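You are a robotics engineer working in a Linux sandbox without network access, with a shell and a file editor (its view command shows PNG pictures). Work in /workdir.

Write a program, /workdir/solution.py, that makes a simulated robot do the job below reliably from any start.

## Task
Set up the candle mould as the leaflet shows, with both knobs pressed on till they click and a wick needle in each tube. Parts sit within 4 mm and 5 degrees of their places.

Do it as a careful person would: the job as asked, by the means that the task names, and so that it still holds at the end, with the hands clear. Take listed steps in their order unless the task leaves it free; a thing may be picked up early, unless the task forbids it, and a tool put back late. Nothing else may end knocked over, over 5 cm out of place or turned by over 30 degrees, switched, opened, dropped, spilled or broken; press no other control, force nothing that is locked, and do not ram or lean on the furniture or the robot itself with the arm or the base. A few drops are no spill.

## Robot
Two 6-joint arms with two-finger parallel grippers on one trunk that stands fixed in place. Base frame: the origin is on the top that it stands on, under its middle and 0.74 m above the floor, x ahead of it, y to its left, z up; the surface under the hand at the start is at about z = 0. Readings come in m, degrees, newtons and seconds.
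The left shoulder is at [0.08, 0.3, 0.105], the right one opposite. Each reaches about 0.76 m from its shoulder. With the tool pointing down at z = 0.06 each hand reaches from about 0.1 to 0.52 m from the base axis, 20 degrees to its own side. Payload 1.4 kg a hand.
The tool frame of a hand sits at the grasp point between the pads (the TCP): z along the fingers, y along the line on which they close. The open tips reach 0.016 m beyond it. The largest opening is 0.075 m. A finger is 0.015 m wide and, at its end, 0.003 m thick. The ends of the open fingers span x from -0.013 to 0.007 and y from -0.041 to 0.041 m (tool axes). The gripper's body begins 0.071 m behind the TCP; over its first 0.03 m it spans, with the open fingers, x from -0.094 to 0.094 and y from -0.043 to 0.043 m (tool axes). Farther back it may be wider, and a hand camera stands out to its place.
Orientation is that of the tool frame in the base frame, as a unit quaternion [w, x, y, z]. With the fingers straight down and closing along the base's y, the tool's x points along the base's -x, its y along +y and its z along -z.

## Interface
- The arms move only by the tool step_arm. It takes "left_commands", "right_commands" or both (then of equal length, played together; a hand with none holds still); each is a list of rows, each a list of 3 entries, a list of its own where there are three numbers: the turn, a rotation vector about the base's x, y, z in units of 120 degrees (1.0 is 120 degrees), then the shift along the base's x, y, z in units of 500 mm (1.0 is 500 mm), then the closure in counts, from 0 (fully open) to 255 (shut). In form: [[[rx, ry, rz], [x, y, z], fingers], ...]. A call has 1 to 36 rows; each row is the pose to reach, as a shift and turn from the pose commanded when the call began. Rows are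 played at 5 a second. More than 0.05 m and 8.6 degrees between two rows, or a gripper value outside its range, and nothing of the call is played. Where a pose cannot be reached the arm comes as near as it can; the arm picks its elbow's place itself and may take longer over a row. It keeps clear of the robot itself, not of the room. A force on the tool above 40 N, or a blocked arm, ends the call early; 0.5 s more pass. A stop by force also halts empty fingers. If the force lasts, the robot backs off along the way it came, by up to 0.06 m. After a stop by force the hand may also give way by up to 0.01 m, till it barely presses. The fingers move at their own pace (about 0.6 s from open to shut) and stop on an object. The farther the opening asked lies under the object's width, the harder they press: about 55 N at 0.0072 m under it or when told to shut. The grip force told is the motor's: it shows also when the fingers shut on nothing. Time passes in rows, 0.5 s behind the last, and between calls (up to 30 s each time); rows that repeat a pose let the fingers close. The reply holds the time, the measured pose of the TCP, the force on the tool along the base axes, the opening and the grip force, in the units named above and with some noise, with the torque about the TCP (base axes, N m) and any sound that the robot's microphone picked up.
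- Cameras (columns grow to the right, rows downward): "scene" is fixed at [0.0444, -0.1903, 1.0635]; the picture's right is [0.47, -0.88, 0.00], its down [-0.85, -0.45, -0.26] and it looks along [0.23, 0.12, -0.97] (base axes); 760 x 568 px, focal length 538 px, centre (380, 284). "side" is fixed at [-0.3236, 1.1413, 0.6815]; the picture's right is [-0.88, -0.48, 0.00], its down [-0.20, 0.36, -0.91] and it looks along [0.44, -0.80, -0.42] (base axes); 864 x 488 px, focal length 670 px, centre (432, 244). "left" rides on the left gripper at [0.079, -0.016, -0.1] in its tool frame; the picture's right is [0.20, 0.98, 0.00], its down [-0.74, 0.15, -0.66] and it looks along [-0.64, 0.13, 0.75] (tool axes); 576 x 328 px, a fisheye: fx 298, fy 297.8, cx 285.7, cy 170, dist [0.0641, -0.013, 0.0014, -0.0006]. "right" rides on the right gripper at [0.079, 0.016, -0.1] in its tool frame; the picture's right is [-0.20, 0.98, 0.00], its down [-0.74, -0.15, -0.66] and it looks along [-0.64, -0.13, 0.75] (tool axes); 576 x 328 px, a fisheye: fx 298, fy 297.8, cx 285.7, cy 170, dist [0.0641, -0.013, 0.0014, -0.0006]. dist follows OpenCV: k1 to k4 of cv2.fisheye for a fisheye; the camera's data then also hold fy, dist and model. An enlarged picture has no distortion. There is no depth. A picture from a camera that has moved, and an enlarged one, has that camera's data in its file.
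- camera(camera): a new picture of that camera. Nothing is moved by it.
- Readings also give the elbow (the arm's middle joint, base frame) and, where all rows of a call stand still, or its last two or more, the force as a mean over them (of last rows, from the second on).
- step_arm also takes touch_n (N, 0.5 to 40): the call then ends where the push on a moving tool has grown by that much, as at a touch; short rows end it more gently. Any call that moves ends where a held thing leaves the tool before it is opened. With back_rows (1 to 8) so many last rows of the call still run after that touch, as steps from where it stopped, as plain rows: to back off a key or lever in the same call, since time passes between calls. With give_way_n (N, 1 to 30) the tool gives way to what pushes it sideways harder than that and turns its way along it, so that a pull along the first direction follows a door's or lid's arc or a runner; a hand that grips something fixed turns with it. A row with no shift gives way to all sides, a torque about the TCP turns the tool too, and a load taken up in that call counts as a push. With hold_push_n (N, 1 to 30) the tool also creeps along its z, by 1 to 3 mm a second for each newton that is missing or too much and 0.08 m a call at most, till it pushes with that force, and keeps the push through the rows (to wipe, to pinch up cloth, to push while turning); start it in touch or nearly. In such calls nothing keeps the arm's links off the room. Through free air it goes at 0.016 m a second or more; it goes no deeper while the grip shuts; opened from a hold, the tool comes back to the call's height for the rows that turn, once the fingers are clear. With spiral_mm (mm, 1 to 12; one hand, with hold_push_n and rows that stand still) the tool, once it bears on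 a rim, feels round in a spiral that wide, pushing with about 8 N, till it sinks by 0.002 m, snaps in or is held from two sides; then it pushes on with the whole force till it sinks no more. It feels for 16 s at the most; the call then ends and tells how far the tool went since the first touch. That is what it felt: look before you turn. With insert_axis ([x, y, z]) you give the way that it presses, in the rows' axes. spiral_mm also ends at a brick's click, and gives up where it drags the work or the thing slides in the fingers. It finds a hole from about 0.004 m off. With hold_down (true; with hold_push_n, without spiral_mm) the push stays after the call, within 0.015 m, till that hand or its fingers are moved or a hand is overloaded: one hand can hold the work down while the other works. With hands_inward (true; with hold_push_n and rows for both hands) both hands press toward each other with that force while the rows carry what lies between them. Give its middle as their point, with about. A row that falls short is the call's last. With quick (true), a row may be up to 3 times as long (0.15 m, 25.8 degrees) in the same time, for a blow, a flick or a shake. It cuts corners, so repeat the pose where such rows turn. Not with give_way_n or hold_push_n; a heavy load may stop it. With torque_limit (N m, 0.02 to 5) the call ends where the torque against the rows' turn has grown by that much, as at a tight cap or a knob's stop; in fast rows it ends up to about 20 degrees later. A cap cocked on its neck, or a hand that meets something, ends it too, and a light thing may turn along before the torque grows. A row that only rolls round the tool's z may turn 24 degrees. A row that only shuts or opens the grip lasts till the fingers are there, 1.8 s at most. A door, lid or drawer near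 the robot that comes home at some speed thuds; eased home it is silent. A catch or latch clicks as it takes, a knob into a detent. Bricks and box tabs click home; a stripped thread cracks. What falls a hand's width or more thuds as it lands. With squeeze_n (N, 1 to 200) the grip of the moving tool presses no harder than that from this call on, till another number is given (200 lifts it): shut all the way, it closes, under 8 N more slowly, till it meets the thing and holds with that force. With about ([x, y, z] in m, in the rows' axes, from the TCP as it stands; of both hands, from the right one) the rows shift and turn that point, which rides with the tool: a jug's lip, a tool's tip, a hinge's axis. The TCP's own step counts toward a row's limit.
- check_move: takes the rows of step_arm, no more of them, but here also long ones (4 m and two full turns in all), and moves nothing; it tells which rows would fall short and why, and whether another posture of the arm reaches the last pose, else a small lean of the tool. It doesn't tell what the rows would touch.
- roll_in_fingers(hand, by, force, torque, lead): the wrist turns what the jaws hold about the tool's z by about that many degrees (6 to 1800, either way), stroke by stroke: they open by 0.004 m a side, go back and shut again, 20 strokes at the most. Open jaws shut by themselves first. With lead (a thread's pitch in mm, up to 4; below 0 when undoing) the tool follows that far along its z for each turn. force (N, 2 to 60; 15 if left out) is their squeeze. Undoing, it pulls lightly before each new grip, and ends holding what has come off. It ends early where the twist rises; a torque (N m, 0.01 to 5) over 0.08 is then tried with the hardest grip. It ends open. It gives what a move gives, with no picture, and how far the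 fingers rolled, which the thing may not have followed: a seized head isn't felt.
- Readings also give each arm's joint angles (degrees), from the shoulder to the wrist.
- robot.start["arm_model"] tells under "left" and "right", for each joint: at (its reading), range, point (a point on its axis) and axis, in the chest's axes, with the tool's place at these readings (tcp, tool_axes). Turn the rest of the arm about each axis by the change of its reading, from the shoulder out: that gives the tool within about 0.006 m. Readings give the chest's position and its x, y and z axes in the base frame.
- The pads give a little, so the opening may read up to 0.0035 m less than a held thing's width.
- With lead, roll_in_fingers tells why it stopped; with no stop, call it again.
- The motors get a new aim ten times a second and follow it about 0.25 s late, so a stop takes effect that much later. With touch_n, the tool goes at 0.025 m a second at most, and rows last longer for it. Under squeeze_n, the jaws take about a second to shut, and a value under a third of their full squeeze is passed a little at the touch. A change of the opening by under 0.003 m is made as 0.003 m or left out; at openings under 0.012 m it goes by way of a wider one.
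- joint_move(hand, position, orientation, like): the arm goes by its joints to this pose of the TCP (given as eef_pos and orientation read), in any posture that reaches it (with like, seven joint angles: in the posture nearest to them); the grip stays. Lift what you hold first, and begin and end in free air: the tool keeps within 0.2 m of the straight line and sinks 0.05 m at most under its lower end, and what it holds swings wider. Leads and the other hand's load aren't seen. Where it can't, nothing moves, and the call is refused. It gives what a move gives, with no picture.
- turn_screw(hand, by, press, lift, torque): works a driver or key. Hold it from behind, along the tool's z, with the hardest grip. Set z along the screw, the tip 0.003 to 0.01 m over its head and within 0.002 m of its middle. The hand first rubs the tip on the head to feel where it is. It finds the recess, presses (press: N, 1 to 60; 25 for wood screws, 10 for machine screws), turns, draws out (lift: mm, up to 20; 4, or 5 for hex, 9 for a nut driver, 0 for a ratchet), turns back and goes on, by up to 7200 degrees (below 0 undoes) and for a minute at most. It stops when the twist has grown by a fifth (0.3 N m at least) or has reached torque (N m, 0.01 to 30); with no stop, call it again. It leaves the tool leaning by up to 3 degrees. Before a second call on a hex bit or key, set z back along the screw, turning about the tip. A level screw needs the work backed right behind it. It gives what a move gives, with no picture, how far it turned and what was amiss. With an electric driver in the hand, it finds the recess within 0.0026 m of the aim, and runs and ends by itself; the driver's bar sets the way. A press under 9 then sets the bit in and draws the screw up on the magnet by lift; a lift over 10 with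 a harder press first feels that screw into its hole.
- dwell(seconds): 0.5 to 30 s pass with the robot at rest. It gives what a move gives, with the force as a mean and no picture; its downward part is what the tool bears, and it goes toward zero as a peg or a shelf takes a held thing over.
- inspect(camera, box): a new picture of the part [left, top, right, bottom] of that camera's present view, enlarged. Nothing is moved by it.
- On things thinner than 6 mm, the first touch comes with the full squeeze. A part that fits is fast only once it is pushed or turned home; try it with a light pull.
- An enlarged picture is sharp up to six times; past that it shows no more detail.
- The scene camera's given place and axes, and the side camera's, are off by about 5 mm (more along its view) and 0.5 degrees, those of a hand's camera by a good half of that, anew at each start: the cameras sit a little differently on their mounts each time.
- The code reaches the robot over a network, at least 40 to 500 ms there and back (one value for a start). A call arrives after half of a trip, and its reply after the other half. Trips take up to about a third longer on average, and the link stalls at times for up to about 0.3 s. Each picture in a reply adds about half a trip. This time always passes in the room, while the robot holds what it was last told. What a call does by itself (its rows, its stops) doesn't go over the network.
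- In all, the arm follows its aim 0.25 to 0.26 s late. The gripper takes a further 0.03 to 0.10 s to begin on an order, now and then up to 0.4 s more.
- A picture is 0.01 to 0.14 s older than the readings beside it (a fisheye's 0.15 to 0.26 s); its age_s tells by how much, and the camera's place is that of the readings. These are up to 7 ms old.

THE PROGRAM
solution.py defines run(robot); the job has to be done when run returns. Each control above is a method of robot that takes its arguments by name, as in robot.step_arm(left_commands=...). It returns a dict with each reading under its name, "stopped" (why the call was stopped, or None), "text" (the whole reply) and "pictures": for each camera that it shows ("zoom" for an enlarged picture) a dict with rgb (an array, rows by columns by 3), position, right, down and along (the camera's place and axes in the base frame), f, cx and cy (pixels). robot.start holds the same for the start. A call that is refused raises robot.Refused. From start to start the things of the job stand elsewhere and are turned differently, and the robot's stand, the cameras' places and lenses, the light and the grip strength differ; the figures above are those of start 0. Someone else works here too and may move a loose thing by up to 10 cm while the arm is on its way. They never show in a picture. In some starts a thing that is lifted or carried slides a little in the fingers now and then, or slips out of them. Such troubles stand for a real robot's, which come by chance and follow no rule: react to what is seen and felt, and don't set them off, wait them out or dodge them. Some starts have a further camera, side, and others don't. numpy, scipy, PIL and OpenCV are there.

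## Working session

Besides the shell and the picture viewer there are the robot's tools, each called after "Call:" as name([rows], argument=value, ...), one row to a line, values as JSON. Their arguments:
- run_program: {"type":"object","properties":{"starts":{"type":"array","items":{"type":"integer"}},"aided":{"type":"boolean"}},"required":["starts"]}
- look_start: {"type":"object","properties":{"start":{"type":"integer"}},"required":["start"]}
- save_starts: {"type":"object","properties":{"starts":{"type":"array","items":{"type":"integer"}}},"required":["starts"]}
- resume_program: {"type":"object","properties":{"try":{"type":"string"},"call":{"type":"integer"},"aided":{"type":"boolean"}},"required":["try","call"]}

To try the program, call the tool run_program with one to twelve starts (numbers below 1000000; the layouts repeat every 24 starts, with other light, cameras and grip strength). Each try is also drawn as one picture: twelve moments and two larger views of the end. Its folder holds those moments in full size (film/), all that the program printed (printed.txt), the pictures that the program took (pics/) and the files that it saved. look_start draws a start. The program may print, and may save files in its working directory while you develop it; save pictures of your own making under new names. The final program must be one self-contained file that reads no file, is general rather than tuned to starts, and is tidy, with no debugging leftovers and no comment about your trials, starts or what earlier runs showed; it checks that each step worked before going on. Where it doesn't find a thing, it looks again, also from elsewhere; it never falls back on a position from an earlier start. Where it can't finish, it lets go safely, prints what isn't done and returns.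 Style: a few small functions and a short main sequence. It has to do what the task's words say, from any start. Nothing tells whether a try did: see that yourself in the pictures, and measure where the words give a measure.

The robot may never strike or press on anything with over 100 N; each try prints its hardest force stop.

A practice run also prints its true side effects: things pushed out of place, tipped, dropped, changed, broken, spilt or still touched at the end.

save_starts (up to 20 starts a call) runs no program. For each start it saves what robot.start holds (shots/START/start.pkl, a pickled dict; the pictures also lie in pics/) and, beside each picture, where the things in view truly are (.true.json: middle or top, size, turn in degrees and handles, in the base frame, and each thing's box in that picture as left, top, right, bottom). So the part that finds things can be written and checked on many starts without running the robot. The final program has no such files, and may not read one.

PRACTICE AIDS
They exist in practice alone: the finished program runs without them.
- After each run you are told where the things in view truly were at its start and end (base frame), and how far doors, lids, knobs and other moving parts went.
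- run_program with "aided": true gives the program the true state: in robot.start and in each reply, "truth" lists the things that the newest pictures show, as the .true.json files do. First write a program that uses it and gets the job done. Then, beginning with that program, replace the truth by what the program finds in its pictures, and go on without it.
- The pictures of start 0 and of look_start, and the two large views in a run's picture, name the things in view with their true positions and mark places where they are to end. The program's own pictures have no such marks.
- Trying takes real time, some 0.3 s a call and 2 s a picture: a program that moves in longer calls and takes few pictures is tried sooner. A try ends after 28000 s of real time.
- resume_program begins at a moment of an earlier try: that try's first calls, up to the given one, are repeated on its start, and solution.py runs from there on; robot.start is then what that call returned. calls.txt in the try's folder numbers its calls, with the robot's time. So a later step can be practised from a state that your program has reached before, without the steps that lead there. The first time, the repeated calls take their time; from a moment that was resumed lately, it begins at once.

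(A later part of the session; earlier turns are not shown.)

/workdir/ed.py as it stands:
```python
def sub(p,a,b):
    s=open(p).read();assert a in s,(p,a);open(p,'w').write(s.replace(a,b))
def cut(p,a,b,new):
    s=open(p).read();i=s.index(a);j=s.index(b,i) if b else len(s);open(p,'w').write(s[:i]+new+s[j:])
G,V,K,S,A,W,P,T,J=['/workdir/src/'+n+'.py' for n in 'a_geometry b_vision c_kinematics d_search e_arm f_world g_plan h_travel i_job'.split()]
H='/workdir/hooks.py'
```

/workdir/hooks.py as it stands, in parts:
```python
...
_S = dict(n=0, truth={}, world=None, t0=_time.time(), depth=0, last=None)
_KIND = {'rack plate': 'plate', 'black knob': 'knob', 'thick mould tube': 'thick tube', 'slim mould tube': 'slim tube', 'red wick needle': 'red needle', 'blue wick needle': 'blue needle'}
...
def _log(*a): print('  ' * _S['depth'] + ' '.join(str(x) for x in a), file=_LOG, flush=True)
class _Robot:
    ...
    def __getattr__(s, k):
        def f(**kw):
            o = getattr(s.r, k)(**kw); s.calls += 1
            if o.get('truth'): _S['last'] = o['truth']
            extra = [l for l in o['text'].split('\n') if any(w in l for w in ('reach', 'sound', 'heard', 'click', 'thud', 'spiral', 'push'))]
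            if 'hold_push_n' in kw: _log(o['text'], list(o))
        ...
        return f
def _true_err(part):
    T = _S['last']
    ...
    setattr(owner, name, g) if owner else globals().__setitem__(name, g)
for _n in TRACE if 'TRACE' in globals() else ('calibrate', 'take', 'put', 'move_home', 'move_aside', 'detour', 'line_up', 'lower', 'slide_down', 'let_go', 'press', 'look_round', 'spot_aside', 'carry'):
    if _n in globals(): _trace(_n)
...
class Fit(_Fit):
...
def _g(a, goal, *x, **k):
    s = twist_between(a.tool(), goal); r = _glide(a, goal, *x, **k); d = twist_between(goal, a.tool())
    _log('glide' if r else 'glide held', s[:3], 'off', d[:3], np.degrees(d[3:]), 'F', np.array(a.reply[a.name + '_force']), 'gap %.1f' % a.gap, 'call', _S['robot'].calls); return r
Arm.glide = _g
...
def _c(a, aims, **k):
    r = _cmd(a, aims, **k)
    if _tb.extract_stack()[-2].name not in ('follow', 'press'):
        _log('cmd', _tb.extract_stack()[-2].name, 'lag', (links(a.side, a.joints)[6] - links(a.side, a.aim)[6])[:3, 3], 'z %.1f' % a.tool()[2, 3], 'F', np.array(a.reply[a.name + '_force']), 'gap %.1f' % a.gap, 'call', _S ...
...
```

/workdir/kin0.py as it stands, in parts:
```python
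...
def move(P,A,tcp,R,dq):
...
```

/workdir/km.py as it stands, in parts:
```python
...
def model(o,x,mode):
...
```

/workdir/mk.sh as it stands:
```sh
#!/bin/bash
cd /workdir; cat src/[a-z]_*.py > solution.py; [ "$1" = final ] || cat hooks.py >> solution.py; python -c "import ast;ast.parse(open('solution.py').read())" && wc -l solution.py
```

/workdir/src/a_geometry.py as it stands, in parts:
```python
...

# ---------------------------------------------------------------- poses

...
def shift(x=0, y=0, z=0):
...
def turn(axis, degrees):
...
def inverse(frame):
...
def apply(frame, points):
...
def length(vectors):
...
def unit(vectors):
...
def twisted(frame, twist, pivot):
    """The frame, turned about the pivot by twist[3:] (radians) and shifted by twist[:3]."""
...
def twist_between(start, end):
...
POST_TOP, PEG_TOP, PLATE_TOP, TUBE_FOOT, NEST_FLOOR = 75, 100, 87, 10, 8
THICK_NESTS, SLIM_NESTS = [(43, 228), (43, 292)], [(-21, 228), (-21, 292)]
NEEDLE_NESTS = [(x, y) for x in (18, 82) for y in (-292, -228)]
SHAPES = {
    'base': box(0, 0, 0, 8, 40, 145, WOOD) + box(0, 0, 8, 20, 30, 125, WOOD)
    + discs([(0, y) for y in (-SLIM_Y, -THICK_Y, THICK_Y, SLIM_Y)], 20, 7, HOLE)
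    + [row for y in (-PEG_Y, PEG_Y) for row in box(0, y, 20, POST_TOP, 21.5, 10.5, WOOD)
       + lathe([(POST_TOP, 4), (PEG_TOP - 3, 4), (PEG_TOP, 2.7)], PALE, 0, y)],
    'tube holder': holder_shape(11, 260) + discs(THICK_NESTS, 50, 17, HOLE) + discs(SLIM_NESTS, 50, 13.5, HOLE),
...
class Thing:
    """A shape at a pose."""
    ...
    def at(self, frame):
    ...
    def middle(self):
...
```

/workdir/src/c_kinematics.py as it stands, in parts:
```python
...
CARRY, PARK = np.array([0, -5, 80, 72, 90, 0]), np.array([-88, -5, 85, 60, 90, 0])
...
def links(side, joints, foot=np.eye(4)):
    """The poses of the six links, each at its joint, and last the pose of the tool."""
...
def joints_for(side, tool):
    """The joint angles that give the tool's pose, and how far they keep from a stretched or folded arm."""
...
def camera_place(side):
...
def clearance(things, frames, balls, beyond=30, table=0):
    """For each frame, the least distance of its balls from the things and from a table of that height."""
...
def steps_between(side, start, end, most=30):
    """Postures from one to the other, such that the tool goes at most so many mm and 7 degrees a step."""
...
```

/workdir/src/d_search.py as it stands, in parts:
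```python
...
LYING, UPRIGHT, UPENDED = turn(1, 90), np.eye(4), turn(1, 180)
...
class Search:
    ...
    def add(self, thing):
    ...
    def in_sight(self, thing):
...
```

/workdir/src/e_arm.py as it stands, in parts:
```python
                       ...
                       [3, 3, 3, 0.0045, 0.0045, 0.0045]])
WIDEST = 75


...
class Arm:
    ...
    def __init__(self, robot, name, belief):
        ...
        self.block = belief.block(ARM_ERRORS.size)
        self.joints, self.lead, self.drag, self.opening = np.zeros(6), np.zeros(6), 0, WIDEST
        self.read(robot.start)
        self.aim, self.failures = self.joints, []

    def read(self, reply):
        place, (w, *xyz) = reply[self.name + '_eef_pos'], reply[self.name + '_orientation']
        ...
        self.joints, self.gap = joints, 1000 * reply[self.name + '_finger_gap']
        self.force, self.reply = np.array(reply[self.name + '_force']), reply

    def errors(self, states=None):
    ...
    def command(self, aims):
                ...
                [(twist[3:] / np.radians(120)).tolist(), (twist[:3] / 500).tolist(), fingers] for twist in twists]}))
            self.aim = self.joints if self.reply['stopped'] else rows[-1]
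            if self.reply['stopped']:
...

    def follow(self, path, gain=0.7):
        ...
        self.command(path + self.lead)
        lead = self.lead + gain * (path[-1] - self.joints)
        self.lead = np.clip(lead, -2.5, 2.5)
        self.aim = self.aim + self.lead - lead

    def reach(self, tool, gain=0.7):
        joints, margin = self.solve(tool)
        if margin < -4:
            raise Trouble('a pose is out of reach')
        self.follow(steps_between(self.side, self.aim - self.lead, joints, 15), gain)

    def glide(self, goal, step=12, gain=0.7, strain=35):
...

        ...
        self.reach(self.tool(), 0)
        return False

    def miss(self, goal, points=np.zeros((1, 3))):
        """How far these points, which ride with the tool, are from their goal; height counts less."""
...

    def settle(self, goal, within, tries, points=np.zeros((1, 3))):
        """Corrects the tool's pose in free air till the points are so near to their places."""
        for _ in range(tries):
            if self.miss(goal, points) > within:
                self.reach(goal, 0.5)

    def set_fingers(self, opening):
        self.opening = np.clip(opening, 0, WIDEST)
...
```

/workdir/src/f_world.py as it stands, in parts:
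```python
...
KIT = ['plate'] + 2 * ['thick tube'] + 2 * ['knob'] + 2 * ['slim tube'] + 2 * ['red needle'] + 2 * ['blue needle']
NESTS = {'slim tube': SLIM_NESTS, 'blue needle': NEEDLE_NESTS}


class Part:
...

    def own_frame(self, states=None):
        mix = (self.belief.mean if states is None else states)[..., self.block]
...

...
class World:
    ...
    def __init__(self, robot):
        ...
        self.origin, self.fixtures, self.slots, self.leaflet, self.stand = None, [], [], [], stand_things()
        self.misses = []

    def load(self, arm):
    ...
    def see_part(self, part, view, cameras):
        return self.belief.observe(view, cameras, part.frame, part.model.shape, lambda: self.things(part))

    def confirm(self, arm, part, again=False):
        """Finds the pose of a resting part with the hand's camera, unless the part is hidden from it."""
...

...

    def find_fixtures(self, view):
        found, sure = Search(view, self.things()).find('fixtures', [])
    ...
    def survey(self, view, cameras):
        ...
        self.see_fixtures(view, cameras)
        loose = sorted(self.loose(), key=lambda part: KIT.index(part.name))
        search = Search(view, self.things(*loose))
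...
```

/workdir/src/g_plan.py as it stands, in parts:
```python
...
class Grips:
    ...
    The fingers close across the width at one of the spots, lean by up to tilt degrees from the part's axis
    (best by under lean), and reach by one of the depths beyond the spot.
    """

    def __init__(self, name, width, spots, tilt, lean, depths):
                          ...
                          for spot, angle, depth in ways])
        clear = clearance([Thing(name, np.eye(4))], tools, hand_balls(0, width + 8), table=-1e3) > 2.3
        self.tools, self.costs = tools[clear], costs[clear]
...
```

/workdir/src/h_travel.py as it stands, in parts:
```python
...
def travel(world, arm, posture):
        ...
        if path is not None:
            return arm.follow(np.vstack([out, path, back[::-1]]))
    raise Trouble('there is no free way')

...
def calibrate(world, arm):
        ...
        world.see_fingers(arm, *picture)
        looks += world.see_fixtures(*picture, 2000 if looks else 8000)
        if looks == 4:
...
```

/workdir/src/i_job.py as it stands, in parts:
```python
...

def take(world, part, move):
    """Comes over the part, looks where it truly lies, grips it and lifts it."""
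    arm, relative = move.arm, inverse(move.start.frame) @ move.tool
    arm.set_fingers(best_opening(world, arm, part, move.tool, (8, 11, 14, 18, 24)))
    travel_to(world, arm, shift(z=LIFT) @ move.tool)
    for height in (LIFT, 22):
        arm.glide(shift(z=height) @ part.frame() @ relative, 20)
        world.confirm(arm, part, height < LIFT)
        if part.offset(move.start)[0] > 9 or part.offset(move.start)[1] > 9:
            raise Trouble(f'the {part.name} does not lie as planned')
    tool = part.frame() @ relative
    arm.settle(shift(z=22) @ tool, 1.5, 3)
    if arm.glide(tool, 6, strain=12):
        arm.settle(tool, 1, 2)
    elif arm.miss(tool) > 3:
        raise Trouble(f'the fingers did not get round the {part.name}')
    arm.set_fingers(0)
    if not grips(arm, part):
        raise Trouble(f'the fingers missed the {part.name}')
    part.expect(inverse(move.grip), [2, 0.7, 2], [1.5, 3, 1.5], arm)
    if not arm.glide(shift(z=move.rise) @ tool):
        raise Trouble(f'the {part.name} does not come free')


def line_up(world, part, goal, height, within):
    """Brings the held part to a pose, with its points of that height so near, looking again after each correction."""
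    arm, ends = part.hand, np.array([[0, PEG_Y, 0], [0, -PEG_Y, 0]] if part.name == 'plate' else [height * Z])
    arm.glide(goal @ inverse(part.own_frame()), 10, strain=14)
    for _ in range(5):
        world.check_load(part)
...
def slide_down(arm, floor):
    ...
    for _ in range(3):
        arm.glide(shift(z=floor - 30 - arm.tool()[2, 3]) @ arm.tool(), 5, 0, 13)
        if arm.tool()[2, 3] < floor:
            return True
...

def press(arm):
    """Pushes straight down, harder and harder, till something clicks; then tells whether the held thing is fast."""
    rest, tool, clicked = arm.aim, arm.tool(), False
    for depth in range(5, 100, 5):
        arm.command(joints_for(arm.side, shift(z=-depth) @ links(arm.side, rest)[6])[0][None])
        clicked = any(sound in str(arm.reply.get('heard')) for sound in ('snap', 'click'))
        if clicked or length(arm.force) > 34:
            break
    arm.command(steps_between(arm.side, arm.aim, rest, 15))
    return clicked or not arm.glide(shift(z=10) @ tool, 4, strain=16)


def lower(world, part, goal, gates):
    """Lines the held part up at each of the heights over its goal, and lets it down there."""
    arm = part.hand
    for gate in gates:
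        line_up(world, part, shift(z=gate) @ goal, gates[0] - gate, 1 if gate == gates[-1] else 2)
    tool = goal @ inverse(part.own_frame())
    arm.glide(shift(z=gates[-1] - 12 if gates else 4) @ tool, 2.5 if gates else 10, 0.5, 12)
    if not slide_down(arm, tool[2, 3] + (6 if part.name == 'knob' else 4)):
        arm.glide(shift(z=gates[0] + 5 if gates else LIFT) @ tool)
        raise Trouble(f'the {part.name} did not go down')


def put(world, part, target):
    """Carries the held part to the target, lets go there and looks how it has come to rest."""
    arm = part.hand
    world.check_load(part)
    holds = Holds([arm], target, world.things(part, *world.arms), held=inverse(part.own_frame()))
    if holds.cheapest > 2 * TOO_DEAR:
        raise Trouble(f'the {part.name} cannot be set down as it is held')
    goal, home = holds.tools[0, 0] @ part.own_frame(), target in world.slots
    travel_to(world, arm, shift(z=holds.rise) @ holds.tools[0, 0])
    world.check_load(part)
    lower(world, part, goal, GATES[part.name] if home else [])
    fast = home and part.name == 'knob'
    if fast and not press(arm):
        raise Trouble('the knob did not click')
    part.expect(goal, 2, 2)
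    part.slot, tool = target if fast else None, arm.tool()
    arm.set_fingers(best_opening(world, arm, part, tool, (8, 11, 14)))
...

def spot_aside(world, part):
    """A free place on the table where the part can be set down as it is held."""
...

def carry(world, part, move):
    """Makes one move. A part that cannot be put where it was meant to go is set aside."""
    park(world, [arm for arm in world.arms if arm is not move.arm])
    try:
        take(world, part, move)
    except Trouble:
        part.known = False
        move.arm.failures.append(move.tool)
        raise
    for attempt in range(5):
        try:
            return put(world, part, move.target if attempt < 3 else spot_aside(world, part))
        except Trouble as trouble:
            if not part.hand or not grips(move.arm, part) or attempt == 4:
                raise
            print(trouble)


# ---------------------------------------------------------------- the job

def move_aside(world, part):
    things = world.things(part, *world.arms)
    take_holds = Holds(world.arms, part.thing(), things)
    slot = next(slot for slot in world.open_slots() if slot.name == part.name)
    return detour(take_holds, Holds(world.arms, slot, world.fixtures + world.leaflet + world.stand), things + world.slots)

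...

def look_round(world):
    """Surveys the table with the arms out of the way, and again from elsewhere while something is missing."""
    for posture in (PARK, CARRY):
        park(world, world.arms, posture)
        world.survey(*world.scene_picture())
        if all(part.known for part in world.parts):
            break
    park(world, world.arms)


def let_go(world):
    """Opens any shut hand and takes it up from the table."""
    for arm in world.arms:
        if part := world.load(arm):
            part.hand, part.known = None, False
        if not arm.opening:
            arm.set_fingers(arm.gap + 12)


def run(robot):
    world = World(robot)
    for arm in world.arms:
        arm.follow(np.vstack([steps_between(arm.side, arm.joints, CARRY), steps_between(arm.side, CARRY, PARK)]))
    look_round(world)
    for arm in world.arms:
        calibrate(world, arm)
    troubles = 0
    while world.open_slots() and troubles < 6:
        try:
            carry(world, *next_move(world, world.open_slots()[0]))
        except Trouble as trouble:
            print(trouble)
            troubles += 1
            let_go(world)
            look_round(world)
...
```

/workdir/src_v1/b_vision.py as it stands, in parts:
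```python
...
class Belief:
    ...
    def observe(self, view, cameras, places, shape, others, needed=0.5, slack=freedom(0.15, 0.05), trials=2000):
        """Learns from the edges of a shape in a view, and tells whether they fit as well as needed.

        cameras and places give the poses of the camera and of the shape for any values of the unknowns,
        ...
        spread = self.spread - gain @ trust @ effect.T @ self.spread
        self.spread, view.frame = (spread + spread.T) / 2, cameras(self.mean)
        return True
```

View /workdir/pics/v.png

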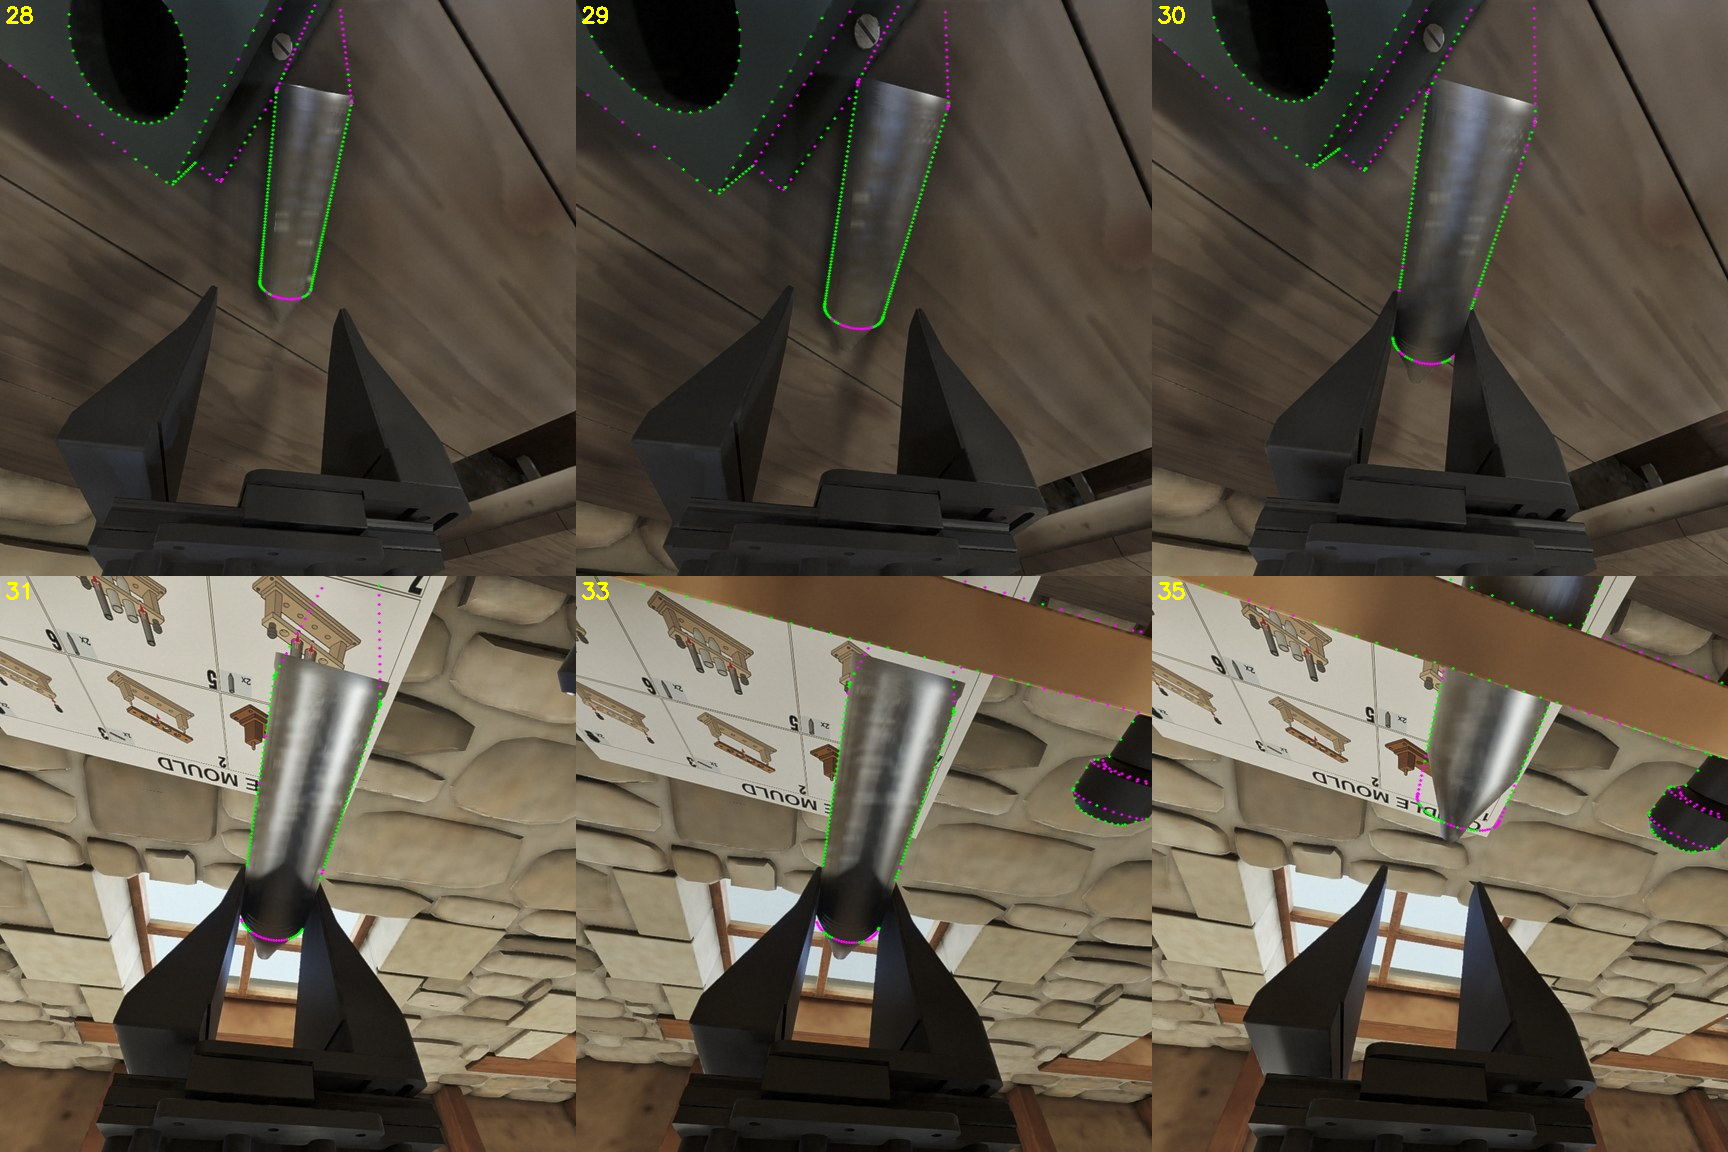

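```bash
cd /workdir && grep -c "glide held" runs/019_start1/log.txt; grep -B1 "glide held" runs/019_start1/log.txt | grep -A1 "line_up\|take" | cut -c1-150 | head; grep "settle" runs/019_start1/log.txt | awk '{print $4}' | sort -n | tail -5 | tr '\n' ' '; grep "^ *cmd\|^ *glide" runs/019_start1/log.txt | sed -n 1,12p | cut -c1-150; sed -n 1,12p runs/019_start1/calls.txt | cut -c1-200; ls runs/019_start1/pics | sed -n 9,14p; cat dev.py
```

```text
11
1.3 1.4 1.4 1.4 1.5     cmd set_fingers lag [-0.2 -0.5 -0.8] z 270.3 F [ 0.3 -0.4 -1.1] gap 71.9 call 40
    glide [-0.7  2.1 -0.1] off [-0.9 -1.5 -0.4] [ 0.1 -0.1 -0.1] F [ 0.1 -1.  -0.6] gap 71.9 call 43
    glide [  1.8   0.4 -33.3] off [0.2 1.9 0. ] [0.  0.2 0. ] F [0.4 0.6 0.6] gap 71.9 call 47
    glide [  0.7   0.1 -20.7] off [-0.2 -1.  -0.3] [ 0.  -0.1 -0. ] F [ 0.3 -0.4  0.8] gap 71.9 call 54
    cmd set_fingers lag [-0.1 -0.4  0.8] z 19.2 F [-0.2  1.   0.9] gap 47.3 call 55
    glide [-0.   0.8 56.3] off [ 0.4 -0.2 -1.2] [-0.  -0.1  0. ] F [-1.1 -0.3 -1.1] gap 47.3 call 60
        glide [ -0.8  -1.3 -25.8] off [ 0.8 -2.2 -0. ] [ 0.   0.1 -0.3] F [-0.8 -0.1 -1.5] gap 47.3 call 68
      glide [ -0.6  -0.4 -11.8] off [-0.2  0.4  1.2] [ 0.1 -0.1  0.3] F [-0.6 -0.7 -1.2] gap 47.3 call 83
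        glide held [  0.    0.  -45.2] off [ 1.  -0.4 26.2] [ 0.6 -0.9 -0.2] F [0.8 1.2 0.9] gap 47.3 call 92
    cmd set_fingers lag [-0.4 -1.4  0.9] z 94.0 F [ 0.1 -0.5  1.3] gap 62.3 call 93
    glide [-0.2  0.1 22.1] off [0.3 0.5 0.3] [0.1 0.  0.2] F [-0.6 -0.1 -0.7] gap 62.3 call 96
    glide [-0.3 -0.5 32.7] off [0.2 0.7 1.5] [ 0.1 -0.1 -0. ] F [-0.3 -0.5 -0.5] gap 62.3 call 98
1 5.2 s step_arm
2 10.4 s step_arm
3 10.5 s inspect
4 10.7 s inspect
5 10.8 s inspect
6 11.0 s inspect
7 32.6 s step_arm
8 35.8 s step_arm
9 36.9 s dwell
10 37.0 s inspect
11 40.9 s step_arm
12 44.2 s step_arm
005_zoom.json
005_zoom.png
006_zoom.json
006_zoom.png
007_zoom.json
007_zoom.png
import glob,pickle,sys,time,json
import numpy as np,cv2
from PIL import Image
from mont import mont
np.set_printoptions(precision=2,suppress=True,linewidth=200)
def load(g,upto='z'):
    for f in sorted(glob.glob('/workdir/src/[a-%s]_*.py'%upto)): exec(compile(open(f).read(),f,'exec'),g)
def draw(view,edges=None,found=None,scale=1,img=None):
    im=cv2.resize(view.rgb,None,fx=scale,fy=scale,interpolation=cv2.INTER_CUBIC) if img is None else img
    if edges is not None:
        for k,p in enumerate(view.project(edges.points)):
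            c=(0,255,0) if found is None or found[k] else (255,0,255)
            cv2.circle(im,tuple(np.round(((p+0.5)*scale-0.5)*16).astype(int).tolist()),14,c,-1,cv2.LINE_AA,4)
    return im
KIND={'rack plate':'plate','black knob':'knob','thick mould tube':'thick tube','slim mould tube':'slim tube','red wick needle':'red needle','blue wick needle':'blue needle'}
def true_things(g,T):
    out=[]
    for t in T:
        if t['name'] not in KIND: continue
        n=KIND[t['name']];c=np.array(t['centre'])*1000
        F=g['turn'](2,t['yaw']+90) if n=='plate' else g['turn'](2,t['yaw'])@g['turn'](0,t['tilt'])
        out.append(g['Thing'](n,g['shift'](*c)@F@g['shift'](0,0,-t['size'][2]*500)))
    return out
def true_fix(g,T):
    sl=np.mean([t['centre'] for t in T if t['name'].startswith('slim')],0)*1000;R=g['shift'](sl[0]+21,sl[1]-260,0);Th=g['Thing'];sh=g['shift']
    return [Th(n,R) for n in g['FIXTURES']]
def survey_data(s):
    return pickle.load(open(glob.glob('/workdir/runs/00[89]_start%d/exp4.pkl'%s)[0],'rb'))
def stitched(P):
    T=P['tiles'];return dict(T[0],rgb=np.vstack([np.hstack([T[0]['rgb'],T[1]['rgb']]),np.hstack([T[2]['rgb'],T[3]['rgb']])]))
def true_world(g,s):
    from truth import truth
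    T=truth(s);W=true_fix(g,T)+true_things(g,T)
    for t in T:
        if 'leaflet' in t['name']: W.append(g['Thing']('leaflet',g['shift'](t['centre'][0]*1000,t['centre'][1]*1000)@g['turn'](2,t['yaw']+90)))
    return W
```

```bash
cd /workdir && rm -rf src_v2 && cp -r src src_v2 && cat > /tmp/e1.py <<'EOF'
import sys; sys.path.insert(0,'/workdir')
from ed import *
# ---- vision: observe tells the quality
sub(V,'''and tells whether they fit as well as needed.
''','''and tells how well they fit (0 if not as well as needed).
''')
sub(V,'''                return False
''','''                return 0
''')
sub(V,'''cameras(self.mean)
        return True''','''cameras(self.mean)
        return fit.quality''')
# ---- arm
sub(A,'''self.opening = np.zeros(6), np.zeros(6), 0, WIDEST
        self.read(robot.start)
        self.aim, self.failures = self.joints, []
''','''self.opening = np.zeros(6), np.zeros(6), 0, WIDEST
        self.sounds, self.failures = '', []
        self.read(robot.start)
        self.aim = self.joints
''')
sub(A,'''        self.force, self.reply = np.array(reply[self.name + '_force']), reply
''','''        self.force, self.stopped = np.array(reply[self.name + '_force']), reply.get('stopped')
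        self.sounds += str(reply.get('heard') or '')
''')
cut(A,'''            self.aim = self.joints if self.reply['stopped']''','''    def reach(''','''            self.aim = rows[-1]
            if self.stopped:
                self.aim, self.lead = self.joints, np.zeros(6)
                raise Trouble(f'the {self.name} arm {self.stopped}')

    def follow(self, path, gain=0.7):
        """Goes through these postures, and learns how far the aims have to lead the soft joints."""
        for change in np.diff(np.r_[self.joints[0], path[:, 0]]):
            self.drag = np.clip(self.drag + np.sign(change) * (change / 0.15) ** 2, -1, 1)
        self.command(path + self.lead)
        self.lead = np.clip(self.lead + gain * (path[-1] - self.joints), -MOST_LEAD, MOST_LEAD)

''')
sub(A,'WIDEST = 75\n','WIDEST, MOST_LEAD = 75, 3.5\n')
cut(A,'''    def reach(''','''    def miss(''','''    def can_reach(self, tool):
        return self.solve(tool)[1] > -3

    def reach(self, tool, gain=0.7):
        self.follow(steps_between(self.side, self.aim - self.lead, self.solve(tool)[0], 15), gain)

    def ease(self, lead):
        """Stops pressing on whatever holds the tool back."""
        self.lead = lead
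        self.follow(self.joints[None], 0)

    def glide(self, goal, step=12, gain=0.7, strain=35):
        """Moves the tool in a straight line, so many mm a call, and tells whether it got there.

        It eases off where it is held back till its aim is strain mm ahead of it, or till it pushes hard.
        """
        start, lead, wound = self.tool(), self.lead, 0
        twist = twist_between(start, goal)
        count, way = int(max(length(twist[:3]) / step, np.degrees(length(twist[3:])) / 4)) + 1, unit(twist[:3])
        for share in np.arange(1, count + 12) / count:
            tool = twisted(start, min(share, 1) * twist, start[:3, 3])
            if not self.can_reach(tool):
                break
            self.reach(tool, gain)
            behind = (tool - self.tool())[:3, 3] @ way
            if behind + wound > strain or (behind > 2 and -self.force @ way > 22):
                break
            if share >= 1 and (behind < 3 or not gain):
                return behind < 3
            lead, wound = (self.lead, 0) if behind < 2 else (lead, wound + gain * behind)
        self.ease(lead)
        return False

    def rise(self, height, *how):
        return self.glide(shift(z=height) @ self.tool(), *how)

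''')
cut(A,'''        for _ in range(tries):
            if self.miss''','''    def set_fingers''','''        lead = self.lead
        for _ in range(tries if self.can_reach(goal) else 0):
            if self.miss(goal, points) > within:
                self.reach(goal, 0.5)
        if self.miss(goal, points) > within + 3:
            self.ease(lead)
            raise Trouble(f'the {self.name} hand does not get to its place')

''')
# ---- world
sub(W,'''NESTS = {'slim tube': SLIM_NESTS, 'blue needle': NEEDLE_NESTS}
''','''NESTS = {'slim tube': SLIM_NESTS, 'blue needle': NEEDLE_NESTS}
END_FOR_END = shift(z=135) @ UPENDED
''')
sub(W,'''    def own_frame(self, states=None):''','''    def expect_in_hand(self, frame, hand):
        self.expect(frame, [1.2, 0.6, 1.2], [1, 1.5, 1], hand)

    def own_frame(self, states=None):''')
cut(W,'''    def confirm(''','''    def find_fixtures''','''    def best_fit(self, view, part, frames, room, pivot):
        """The pose and the quality of the best fit that starts from one of these poses."""
        fits = [Fit(view, [part.model.at(frame)], self.things(part), room, pivot, part.model.spacing) for frame in frames]
        marks = [fit.quality * min(fit.seen / 100, 1) for fit in fits]
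        return fits[np.argmax(marks)].motion @ frames[np.argmax(marks)], max(marks)

    def confirm(self, arm, part, spreads):
        """Finds the pose of a resting part with the hand's camera, within ever wider spreads of where it should be.

        Tells whether the part is there; one that is hidden is taken to be.
        """
        view, cameras = arm.picture()
        self.see_fixtures(view, cameras)
        start = part.thing()
        shown, whole = (len(Edges(view, [start], others, 3).points) for others in (self.things(part), []))
        for spread in spreads if shown > 0.3 * whole else []:
            if spread:
                part.expect(start.frame, spread, spread)
            quality = self.see_part(part, view, cameras)
            if 'tube' in part.name and not part.slot:
                room = freedom([2, 2, 8], 3, part.frame()[:3, :3])
                frame, better = self.best_fit(view, part, [part.frame() @ END_FOR_END], room, start.middle)
                if better > max(quality + 0.06, 0.6):
                    part.expect(frame, 2, 2)
                    quality = self.see_part(part, view, cameras)
            if quality > 0.45 + 0.015 * spread:
                return True
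        part.expect(start.frame, 2, 2)
        return shown <= 0.3 * whole

    def check_load(self, part):
        """Finds how the part lies in the fingers, also after it has slid or swung in them."""
        arm = part.hand
        view, cameras = arm.picture()
        self.see_fixtures(view, cameras)
        part.expect_in_hand(part.rest, arm)
        quality, tool = self.see_part(part, view, cameras), arm.tool()
        frames = list(tool @ turn(1, [0] if quality > 0.65 else np.arange(-90, 91, 15)) @ part.rest)
        frames += [part.frame() @ END_FOR_END] * ('tube' in part.name)
        frame, better = self.best_fit(view, part, frames, freedom([8, 0.5, 8], [1, 6, 1], tool[:3, :3]), tool[:3, 3])
        if better > max(quality + 0.1, 0.55):
            part.expect_in_hand(inverse(tool) @ frame, arm)
            quality = self.see_part(part, view, cameras)
        if not quality:
            raise Trouble(f'the {part.name} is not seen in the hand')

''')
sub(W,'''part.model.shape, lambda: self.things(part))''','''part.model.shape, lambda: self.things(part), 0.45)''')
cut(W,'''        loose = sorted(self.loose()''',None,'''        parts = [part for part in self.parts if not (part.slot and part.name in ('plate', 'knob'))]
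        search = Search(view, self.things(*parts))
        self.seek_leaflet(search)
        for part in sorted(parts, key=lambda part: -part.thing().middle[2] if part.known else 0):
            if part.known and search.in_sight(part.thing())[2] > (0.3 if part.slot else 0.7):
                if search.check(part.thing(), freedom(2, 2))[1] < 0.3:
                    part.known, part.slot = False, None
            if part.known:
                search.add(part.thing())
        for part in parts:
            if not part.known:
                self.seek(part, search, cameras)

    def seek_leaflet(self, search):
        if not self.leaflet:
            found, sure = search.find('leaflet', [])
            if sure > 0.35:
                self.leaflet = [found]
                search.add(found)

    def seek(self, part, search, cameras):
        """Looks for a part in its holder, in the places that are being filled, and on the table."""
        frames = [self.origin @ shift(*spot, NEST_FLOOR) for spot in NESTS.get(part.name, [])]
        frames += [shift(z=height) @ slot.frame for slot in self.open_slots()[:2] for height in (0, 12, 24)
                   if slot.name == part.name and slot in self.tried]
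        things = [thing for thing in map(part.model.at, frames)
                  if all(length(thing.middle - other.middle) > 10 for other in search.known if other.name == part.name)]
        options = [search.check(thing, freedom([1.5, 1.5, 0], [2, 2, 0])) for thing in things]
        found, sure = max(options, key=lambda option: option[1], default=(None, 0))
        if sure < 0.4:
            found, sure = search.find(part.name, [thing for thing in search.known if thing.name in SHAPES], self.misses)
            sure -= 0.1
        if sure > 0.4:
            part.expect(found.frame, [3, 3, 1], [1.5, 1.5, 3])
            self.see_part(part, search.view, cameras)
            search.add(part.thing())
''')
sub(W,'''        self.misses = []
''','''        self.misses, self.tried = [], []
''')
# ---- plan: a hand camera that looks along a long part sees little of it
sub(P,'''        clear = clearance([Thing(name''','''        if 'tube' in name or 'needle' in name:
            costs += 5 * np.maximum(unit(apply(tools, camera_place(0)) - self.spots[0])[:, 2], 0) ** 10
        clear = clearance([Thing(name''')
sub(P,'''    (best by under lean), and reach by one of the depths beyond the spot.
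''','''    (best by under lean), and reach by one of the depths beyond the spot. A long part had better not be seen end on.
''')
# ---- travel
sub(T,'''            return arm.follow(np.vstack([out, path, back[::-1]]))
''','''            lead = arm.lead
            arm.follow(np.vstack([out, path, back[::-1]]))
            if arm.miss(arm.links(posture)[6]) > 40:
                arm.ease(lead)
                raise Trouble(f'the {arm.name} arm is held back')
            return
''')
sub(T,'looks += world.see_fixtures(*picture, 2000 if looks else 8000)','looks += world.see_fixtures(*picture, 2000 if looks else 8000) > 0')
# ---- job
cut(J,'def take(','def line_up(','''def take(world, part, move):
    """Comes over the part, looks where it truly lies and grips it."""
    arm, relative = move.arm, inverse(move.start.frame) @ move.tool
    arm.set_fingers(best_opening(world, arm, part, move.tool, (8, 11, 14, 18, 24)))
    travel_to(world, arm, shift(z=LIFT) @ move.tool)
    for height, spreads in ((LIFT, (3, 9)), (22, (0, 3, 9))):
        arm.glide(shift(z=height) @ part.frame() @ relative, 20)
        if not world.confirm(arm, part, spreads):
            world.misses.append(part.thing())
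            part.known = False
            raise Trouble(f'the {part.name} is not where it was')
        if max(part.offset(move.start)) > 9:
            raise Trouble(f'the {part.name} does not lie as planned')
    tool = part.frame() @ relative
    arm.settle(shift(z=22) @ tool, 1.5, 3)
    if arm.glide(tool, 6, strain=12):
        arm.settle(tool, 1, 2)
    elif arm.miss(tool) > 3:
        raise Trouble(f'the fingers did not get round the {part.name}')
    arm.set_fingers(0)
    part.expect_in_hand(inverse(move.grip), arm)
    if not grips(arm, part):
        raise Trouble(f'the fingers missed the {part.name}')


''')
sub(J,'''    arm.glide(goal @ inverse(part.own_frame()), 10, strain=14)
''','''    if not arm.glide(goal @ inverse(part.own_frame()), 10, strain=14):
        raise Trouble(f'the {part.name} is held up')
''')
sub(J,'''        arm.glide(shift(z=floor - 30 - arm.tool()[2, 3]) @ arm.tool(), 5, 0, 13)
''','''        arm.rise(floor - 30 - arm.tool()[2, 3], 5, 0, 12)
''')
cut(J,'def press(','def spot_aside(','''def press(arm):
    """Pushes straight down, harder and harder, till something clicks; without a click, it tries a light pull."""
    rest, arm.sounds = arm.aim, ''
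    for depth in range(5, 100, 5):
        arm.command(joints_for(arm.side, shift(z=-depth) @ links(arm.side, rest)[6])[0][None])
        clicked = 'snap' in arm.sounds or 'click' in arm.sounds
        if clicked or length(arm.force) > 34:
            break
    arm.command(steps_between(arm.side, arm.aim, rest, 15))
    if not clicked and arm.rise(10, 4, 0.7, 16):
        raise Trouble('the knob did not click')


def lower(world, part, goal, gates):
    """Lines the held part up at each of the heights over its goal, and lets it down there."""
    arm = part.hand
    world.check_load(part)
    for gate in gates:
        line_up(world, part, shift(z=gate) @ goal, gates[0] - gate, 1 if gate == gates[-1] else 2)
    tool = goal @ inverse(part.own_frame())
    arm.glide(shift(z=gates[-1] - 12 if gates else 4) @ tool, 2.5 if gates else 10, 0.5, 12)
    if not slide_down(arm, tool[2, 3] + (6 if part.name == 'knob' else 4)):
        raise Trouble(f'the {part.name} did not go down')


def release(world, part, frame, slot):
    """Lets go of the part, which should now rest at that pose, and takes the hand up."""
    arm = part.hand
    part.expect(frame, 2, 2)
    part.slot = slot
    arm.set_fingers(best_opening(world, arm, part, arm.tool(), (8, 11, 14)))
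    arm.rise(22, 8)
    arm.rise(LIFT - 22, 20)


def let_go(world, arm):
    """Lowers what the hand still holds till it rests on something, opens the hand and takes it up."""
    if part := world.load(arm):
        if grips(arm, part):
            arm.rise(-arm.tool()[2, 3], 8, 0, 12)
        part.expect(part.frame(), 3, 3)
        part.known = grips(arm, part)
    if not arm.opening:
        arm.set_fingers(arm.gap + 12)
    arm.rise(np.clip(200 - arm.tool()[2, 3], 0, 40), 8)


def put(world, part, target):
    """Carries the held part to the target, lets go there and looks how it has come to rest."""
    arm, slot = part.hand, target if target in world.slots else None
    world.check_load(part)
    holds = Holds([arm], target, world.things(part, *world.arms), held=inverse(part.own_frame()))
    if holds.cheapest > 2 * TOO_DEAR:
        raise Trouble(f'the {part.name} cannot be set down as it is held')
    tool = holds.tools[0, 0]
    goal, fast = tool @ part.own_frame(), slot and part.name == 'knob'
    travel_to(world, arm, shift(z=holds.rise) @ tool)
    try:
        lower(world, part, goal, GATES[part.name] if slot else [])
        if fast:
            press(arm)
    except Trouble:
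        arm.failures.append(tool)
        if not arm.rise(max(tool[2, 3] + holds.rise - arm.tool()[2, 3], 0), 6, 0.7, 20):
            let_go(world, arm)
        raise
    release(world, part, goal, slot)
    if not fast and not world.confirm(arm, part, (3, 9)):
        raise Trouble(f'the {part.name} is not seen where it was put')
    if slot and (part.offset(slot)[0] > 3.5 or part.offset(slot)[1] > 4):
        part.slot = None
        raise Trouble(f'the {part.name} does not sit right')


''')
cut(J,'def carry(','# ------------','''def carry(world, part, move):
    """Makes one move. A knob that is on its peg is only pressed; a part that does not go in is set aside."""
    arm, target = move.arm, move.target
    park(world, [other for other in world.arms if other is not arm])
    try:
        take(world, part, move)
    except Trouble:
        arm.failures.append(move.tool)
        raise
    world.tried.append(target)
    if part.name == 'knob' and target in world.slots and max(part.offset(target)) < 5:
        press(arm)
        return release(world, part, target.frame, target)
    if not arm.rise(move.rise):
        raise Trouble(f'the {part.name} does not come free')
    for attempt in range(5):
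        try:
            return put(world, part, target if attempt < 3 else spot_aside(world, part))
        except Trouble as trouble:
            if not part.hand or not grips(arm, part) or attempt == 4:
                raise
            print(trouble)


''')
cut(J,'def look_round(',None,'''def look_round(world):
    """Surveys the table with the arms out of the way, and again from elsewhere while something is missing."""
    for posture in (PARK, CARRY):
        park(world, world.arms, posture)
        world.survey(*world.scene_picture())
        if all(part.known for part in world.parts):
            break
    park(world, world.arms)


def recover(world):
    """Frees the hands and finds out how things stand. After a pop, no knob counts as fast."""
    for arm in world.arms:
        let_go(world, arm)
    look_round(world)


def run(robot):
    world = World(robot)
    for arm in world.arms:
        arm.follow(np.vstack([steps_between(arm.side, arm.joints, CARRY), steps_between(arm.side, CARRY, PARK)]))
    look_round(world)
    for arm in world.arms:
        calibrate(world, arm)
    troubles = 0
    while world.open_slots() and troubles < 8:
        try:
            carry(world, *next_move(world, world.open_slots()[0]))
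        except Trouble as trouble:
            print(trouble)
            troubles += 1
            recover(world)
    park(world, world.arms)
''')
# ---- hooks
sub(H,'''            if o.get('truth'): _S['last'] = o['truth']
''','''            if o.get('truth'): _watch(o['truth']); _S['last'] = o['truth']
            if _S.get('tape') is not None: _S['tape'].append(_packed(o))
''')
sub(H,'''def _true_err(part):''','''def _packed(o):
    return dict(o, pictures={k: dict(p, rgb=cv2.imencode('.png', p['rgb'])[1]) for k, p in o.get('pictures', {}).items()})
def _watch(T):
    w = _S['world']; busy = {p.name for p in w.parts if p.hand} if w else set()
    for t in T:
        key = t.get('id', t['name']); c = np.array(t['centre']) * 1000; olds = _S['truth'].setdefault(t['name'], [])
        if olds and _KIND.get(t['name']) not in busy and min(length(c - o) for o in olds) > 1.9 and len(olds) >= (2 if t['name'] in _KIND and 'plate' not in t['name'] else 1):
            _log('** new place', t['name'], c, 'tilt', t.get('tilt'), 'nearest old %.0f' % min(length(c - o) for o in olds))
        if not olds or min(length(c - o) for o in olds) > 1.9: olds.append(c)
def _state(w):
    return dict(mean=w.belief.mean, spread=w.belief.spread, origin=w.origin, leaflet=[t.frame for t in w.leaflet], shift=_S.get('shift'),
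                tried=[w.slots.index(s) for s in w.tried if s in w.slots], misses=[(t.name, t.frame) for t in w.misses],
                arms=[{k: getattr(a, k) for k in ('joints', 'lead', 'drag', 'opening', 'gap', 'aim', 'failures')} for a in w.arms],
                parts=[dict({k: getattr(p, k, None) for k in ('known', 'rest', 'room', 'pivot')}, slot=p.slot and w.slots.index(p.slot), hand=p.hand and w.arms.index(p.hand)) for p in w.parts])
def _taped(name):
    f = getattr(World, name)
    def g(w, *a):
        import pickle
        d = dict(name=name, state=_state(w), n=_S['n'] + 1, args=[('part', w.parts.index(x)) if isinstance(x, Part) else ('arm', w.arms.index(x)) if isinstance(x, Arm) else ('', x) for x in a])
        _S['tape'] = []
        try: return f(w, *a)
        finally: pickle.dump(dict(d, tape=_S['tape']), open('d%03d.pkl' % d['n'], 'wb')); _S['tape'] = None
    setattr(World, name, g)
for _n in ('confirm', 'check_load', 'scene_picture'): _taped(_n)
def _true_err(part):''')
s=open(H).read().replace("np.array(a.reply[a.name + '_force'])","a.force").replace("'let_go', 'press'","'let_go', 'press', 'release'")
s=s.replace("not in ('follow', 'press')","not in ('follow', 'press')").replace("'gap %.1f' % a.gap, 'call', _S['robot'].calls); return r","'gap %.1f' % a.gap, 'lead %.1f' % abs(a.lead).max(), 'call', _S['robot'].calls); return r")
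s+='''_bf = World.best_fit
def _b(w, view, part, frames, *a):
    f, q = _bf(w, view, part, frames, *a); _log('best of', len(frames), 'q%.2f' % q, 'off %.1f %.1f' % part.offset(part.model.at(f))); return f, q
World.best_fit = _b
'''
open(H,'w').write(s)
EOF
python /tmp/e1.py && ./mk.sh
```

```text
1741 solution.py
```

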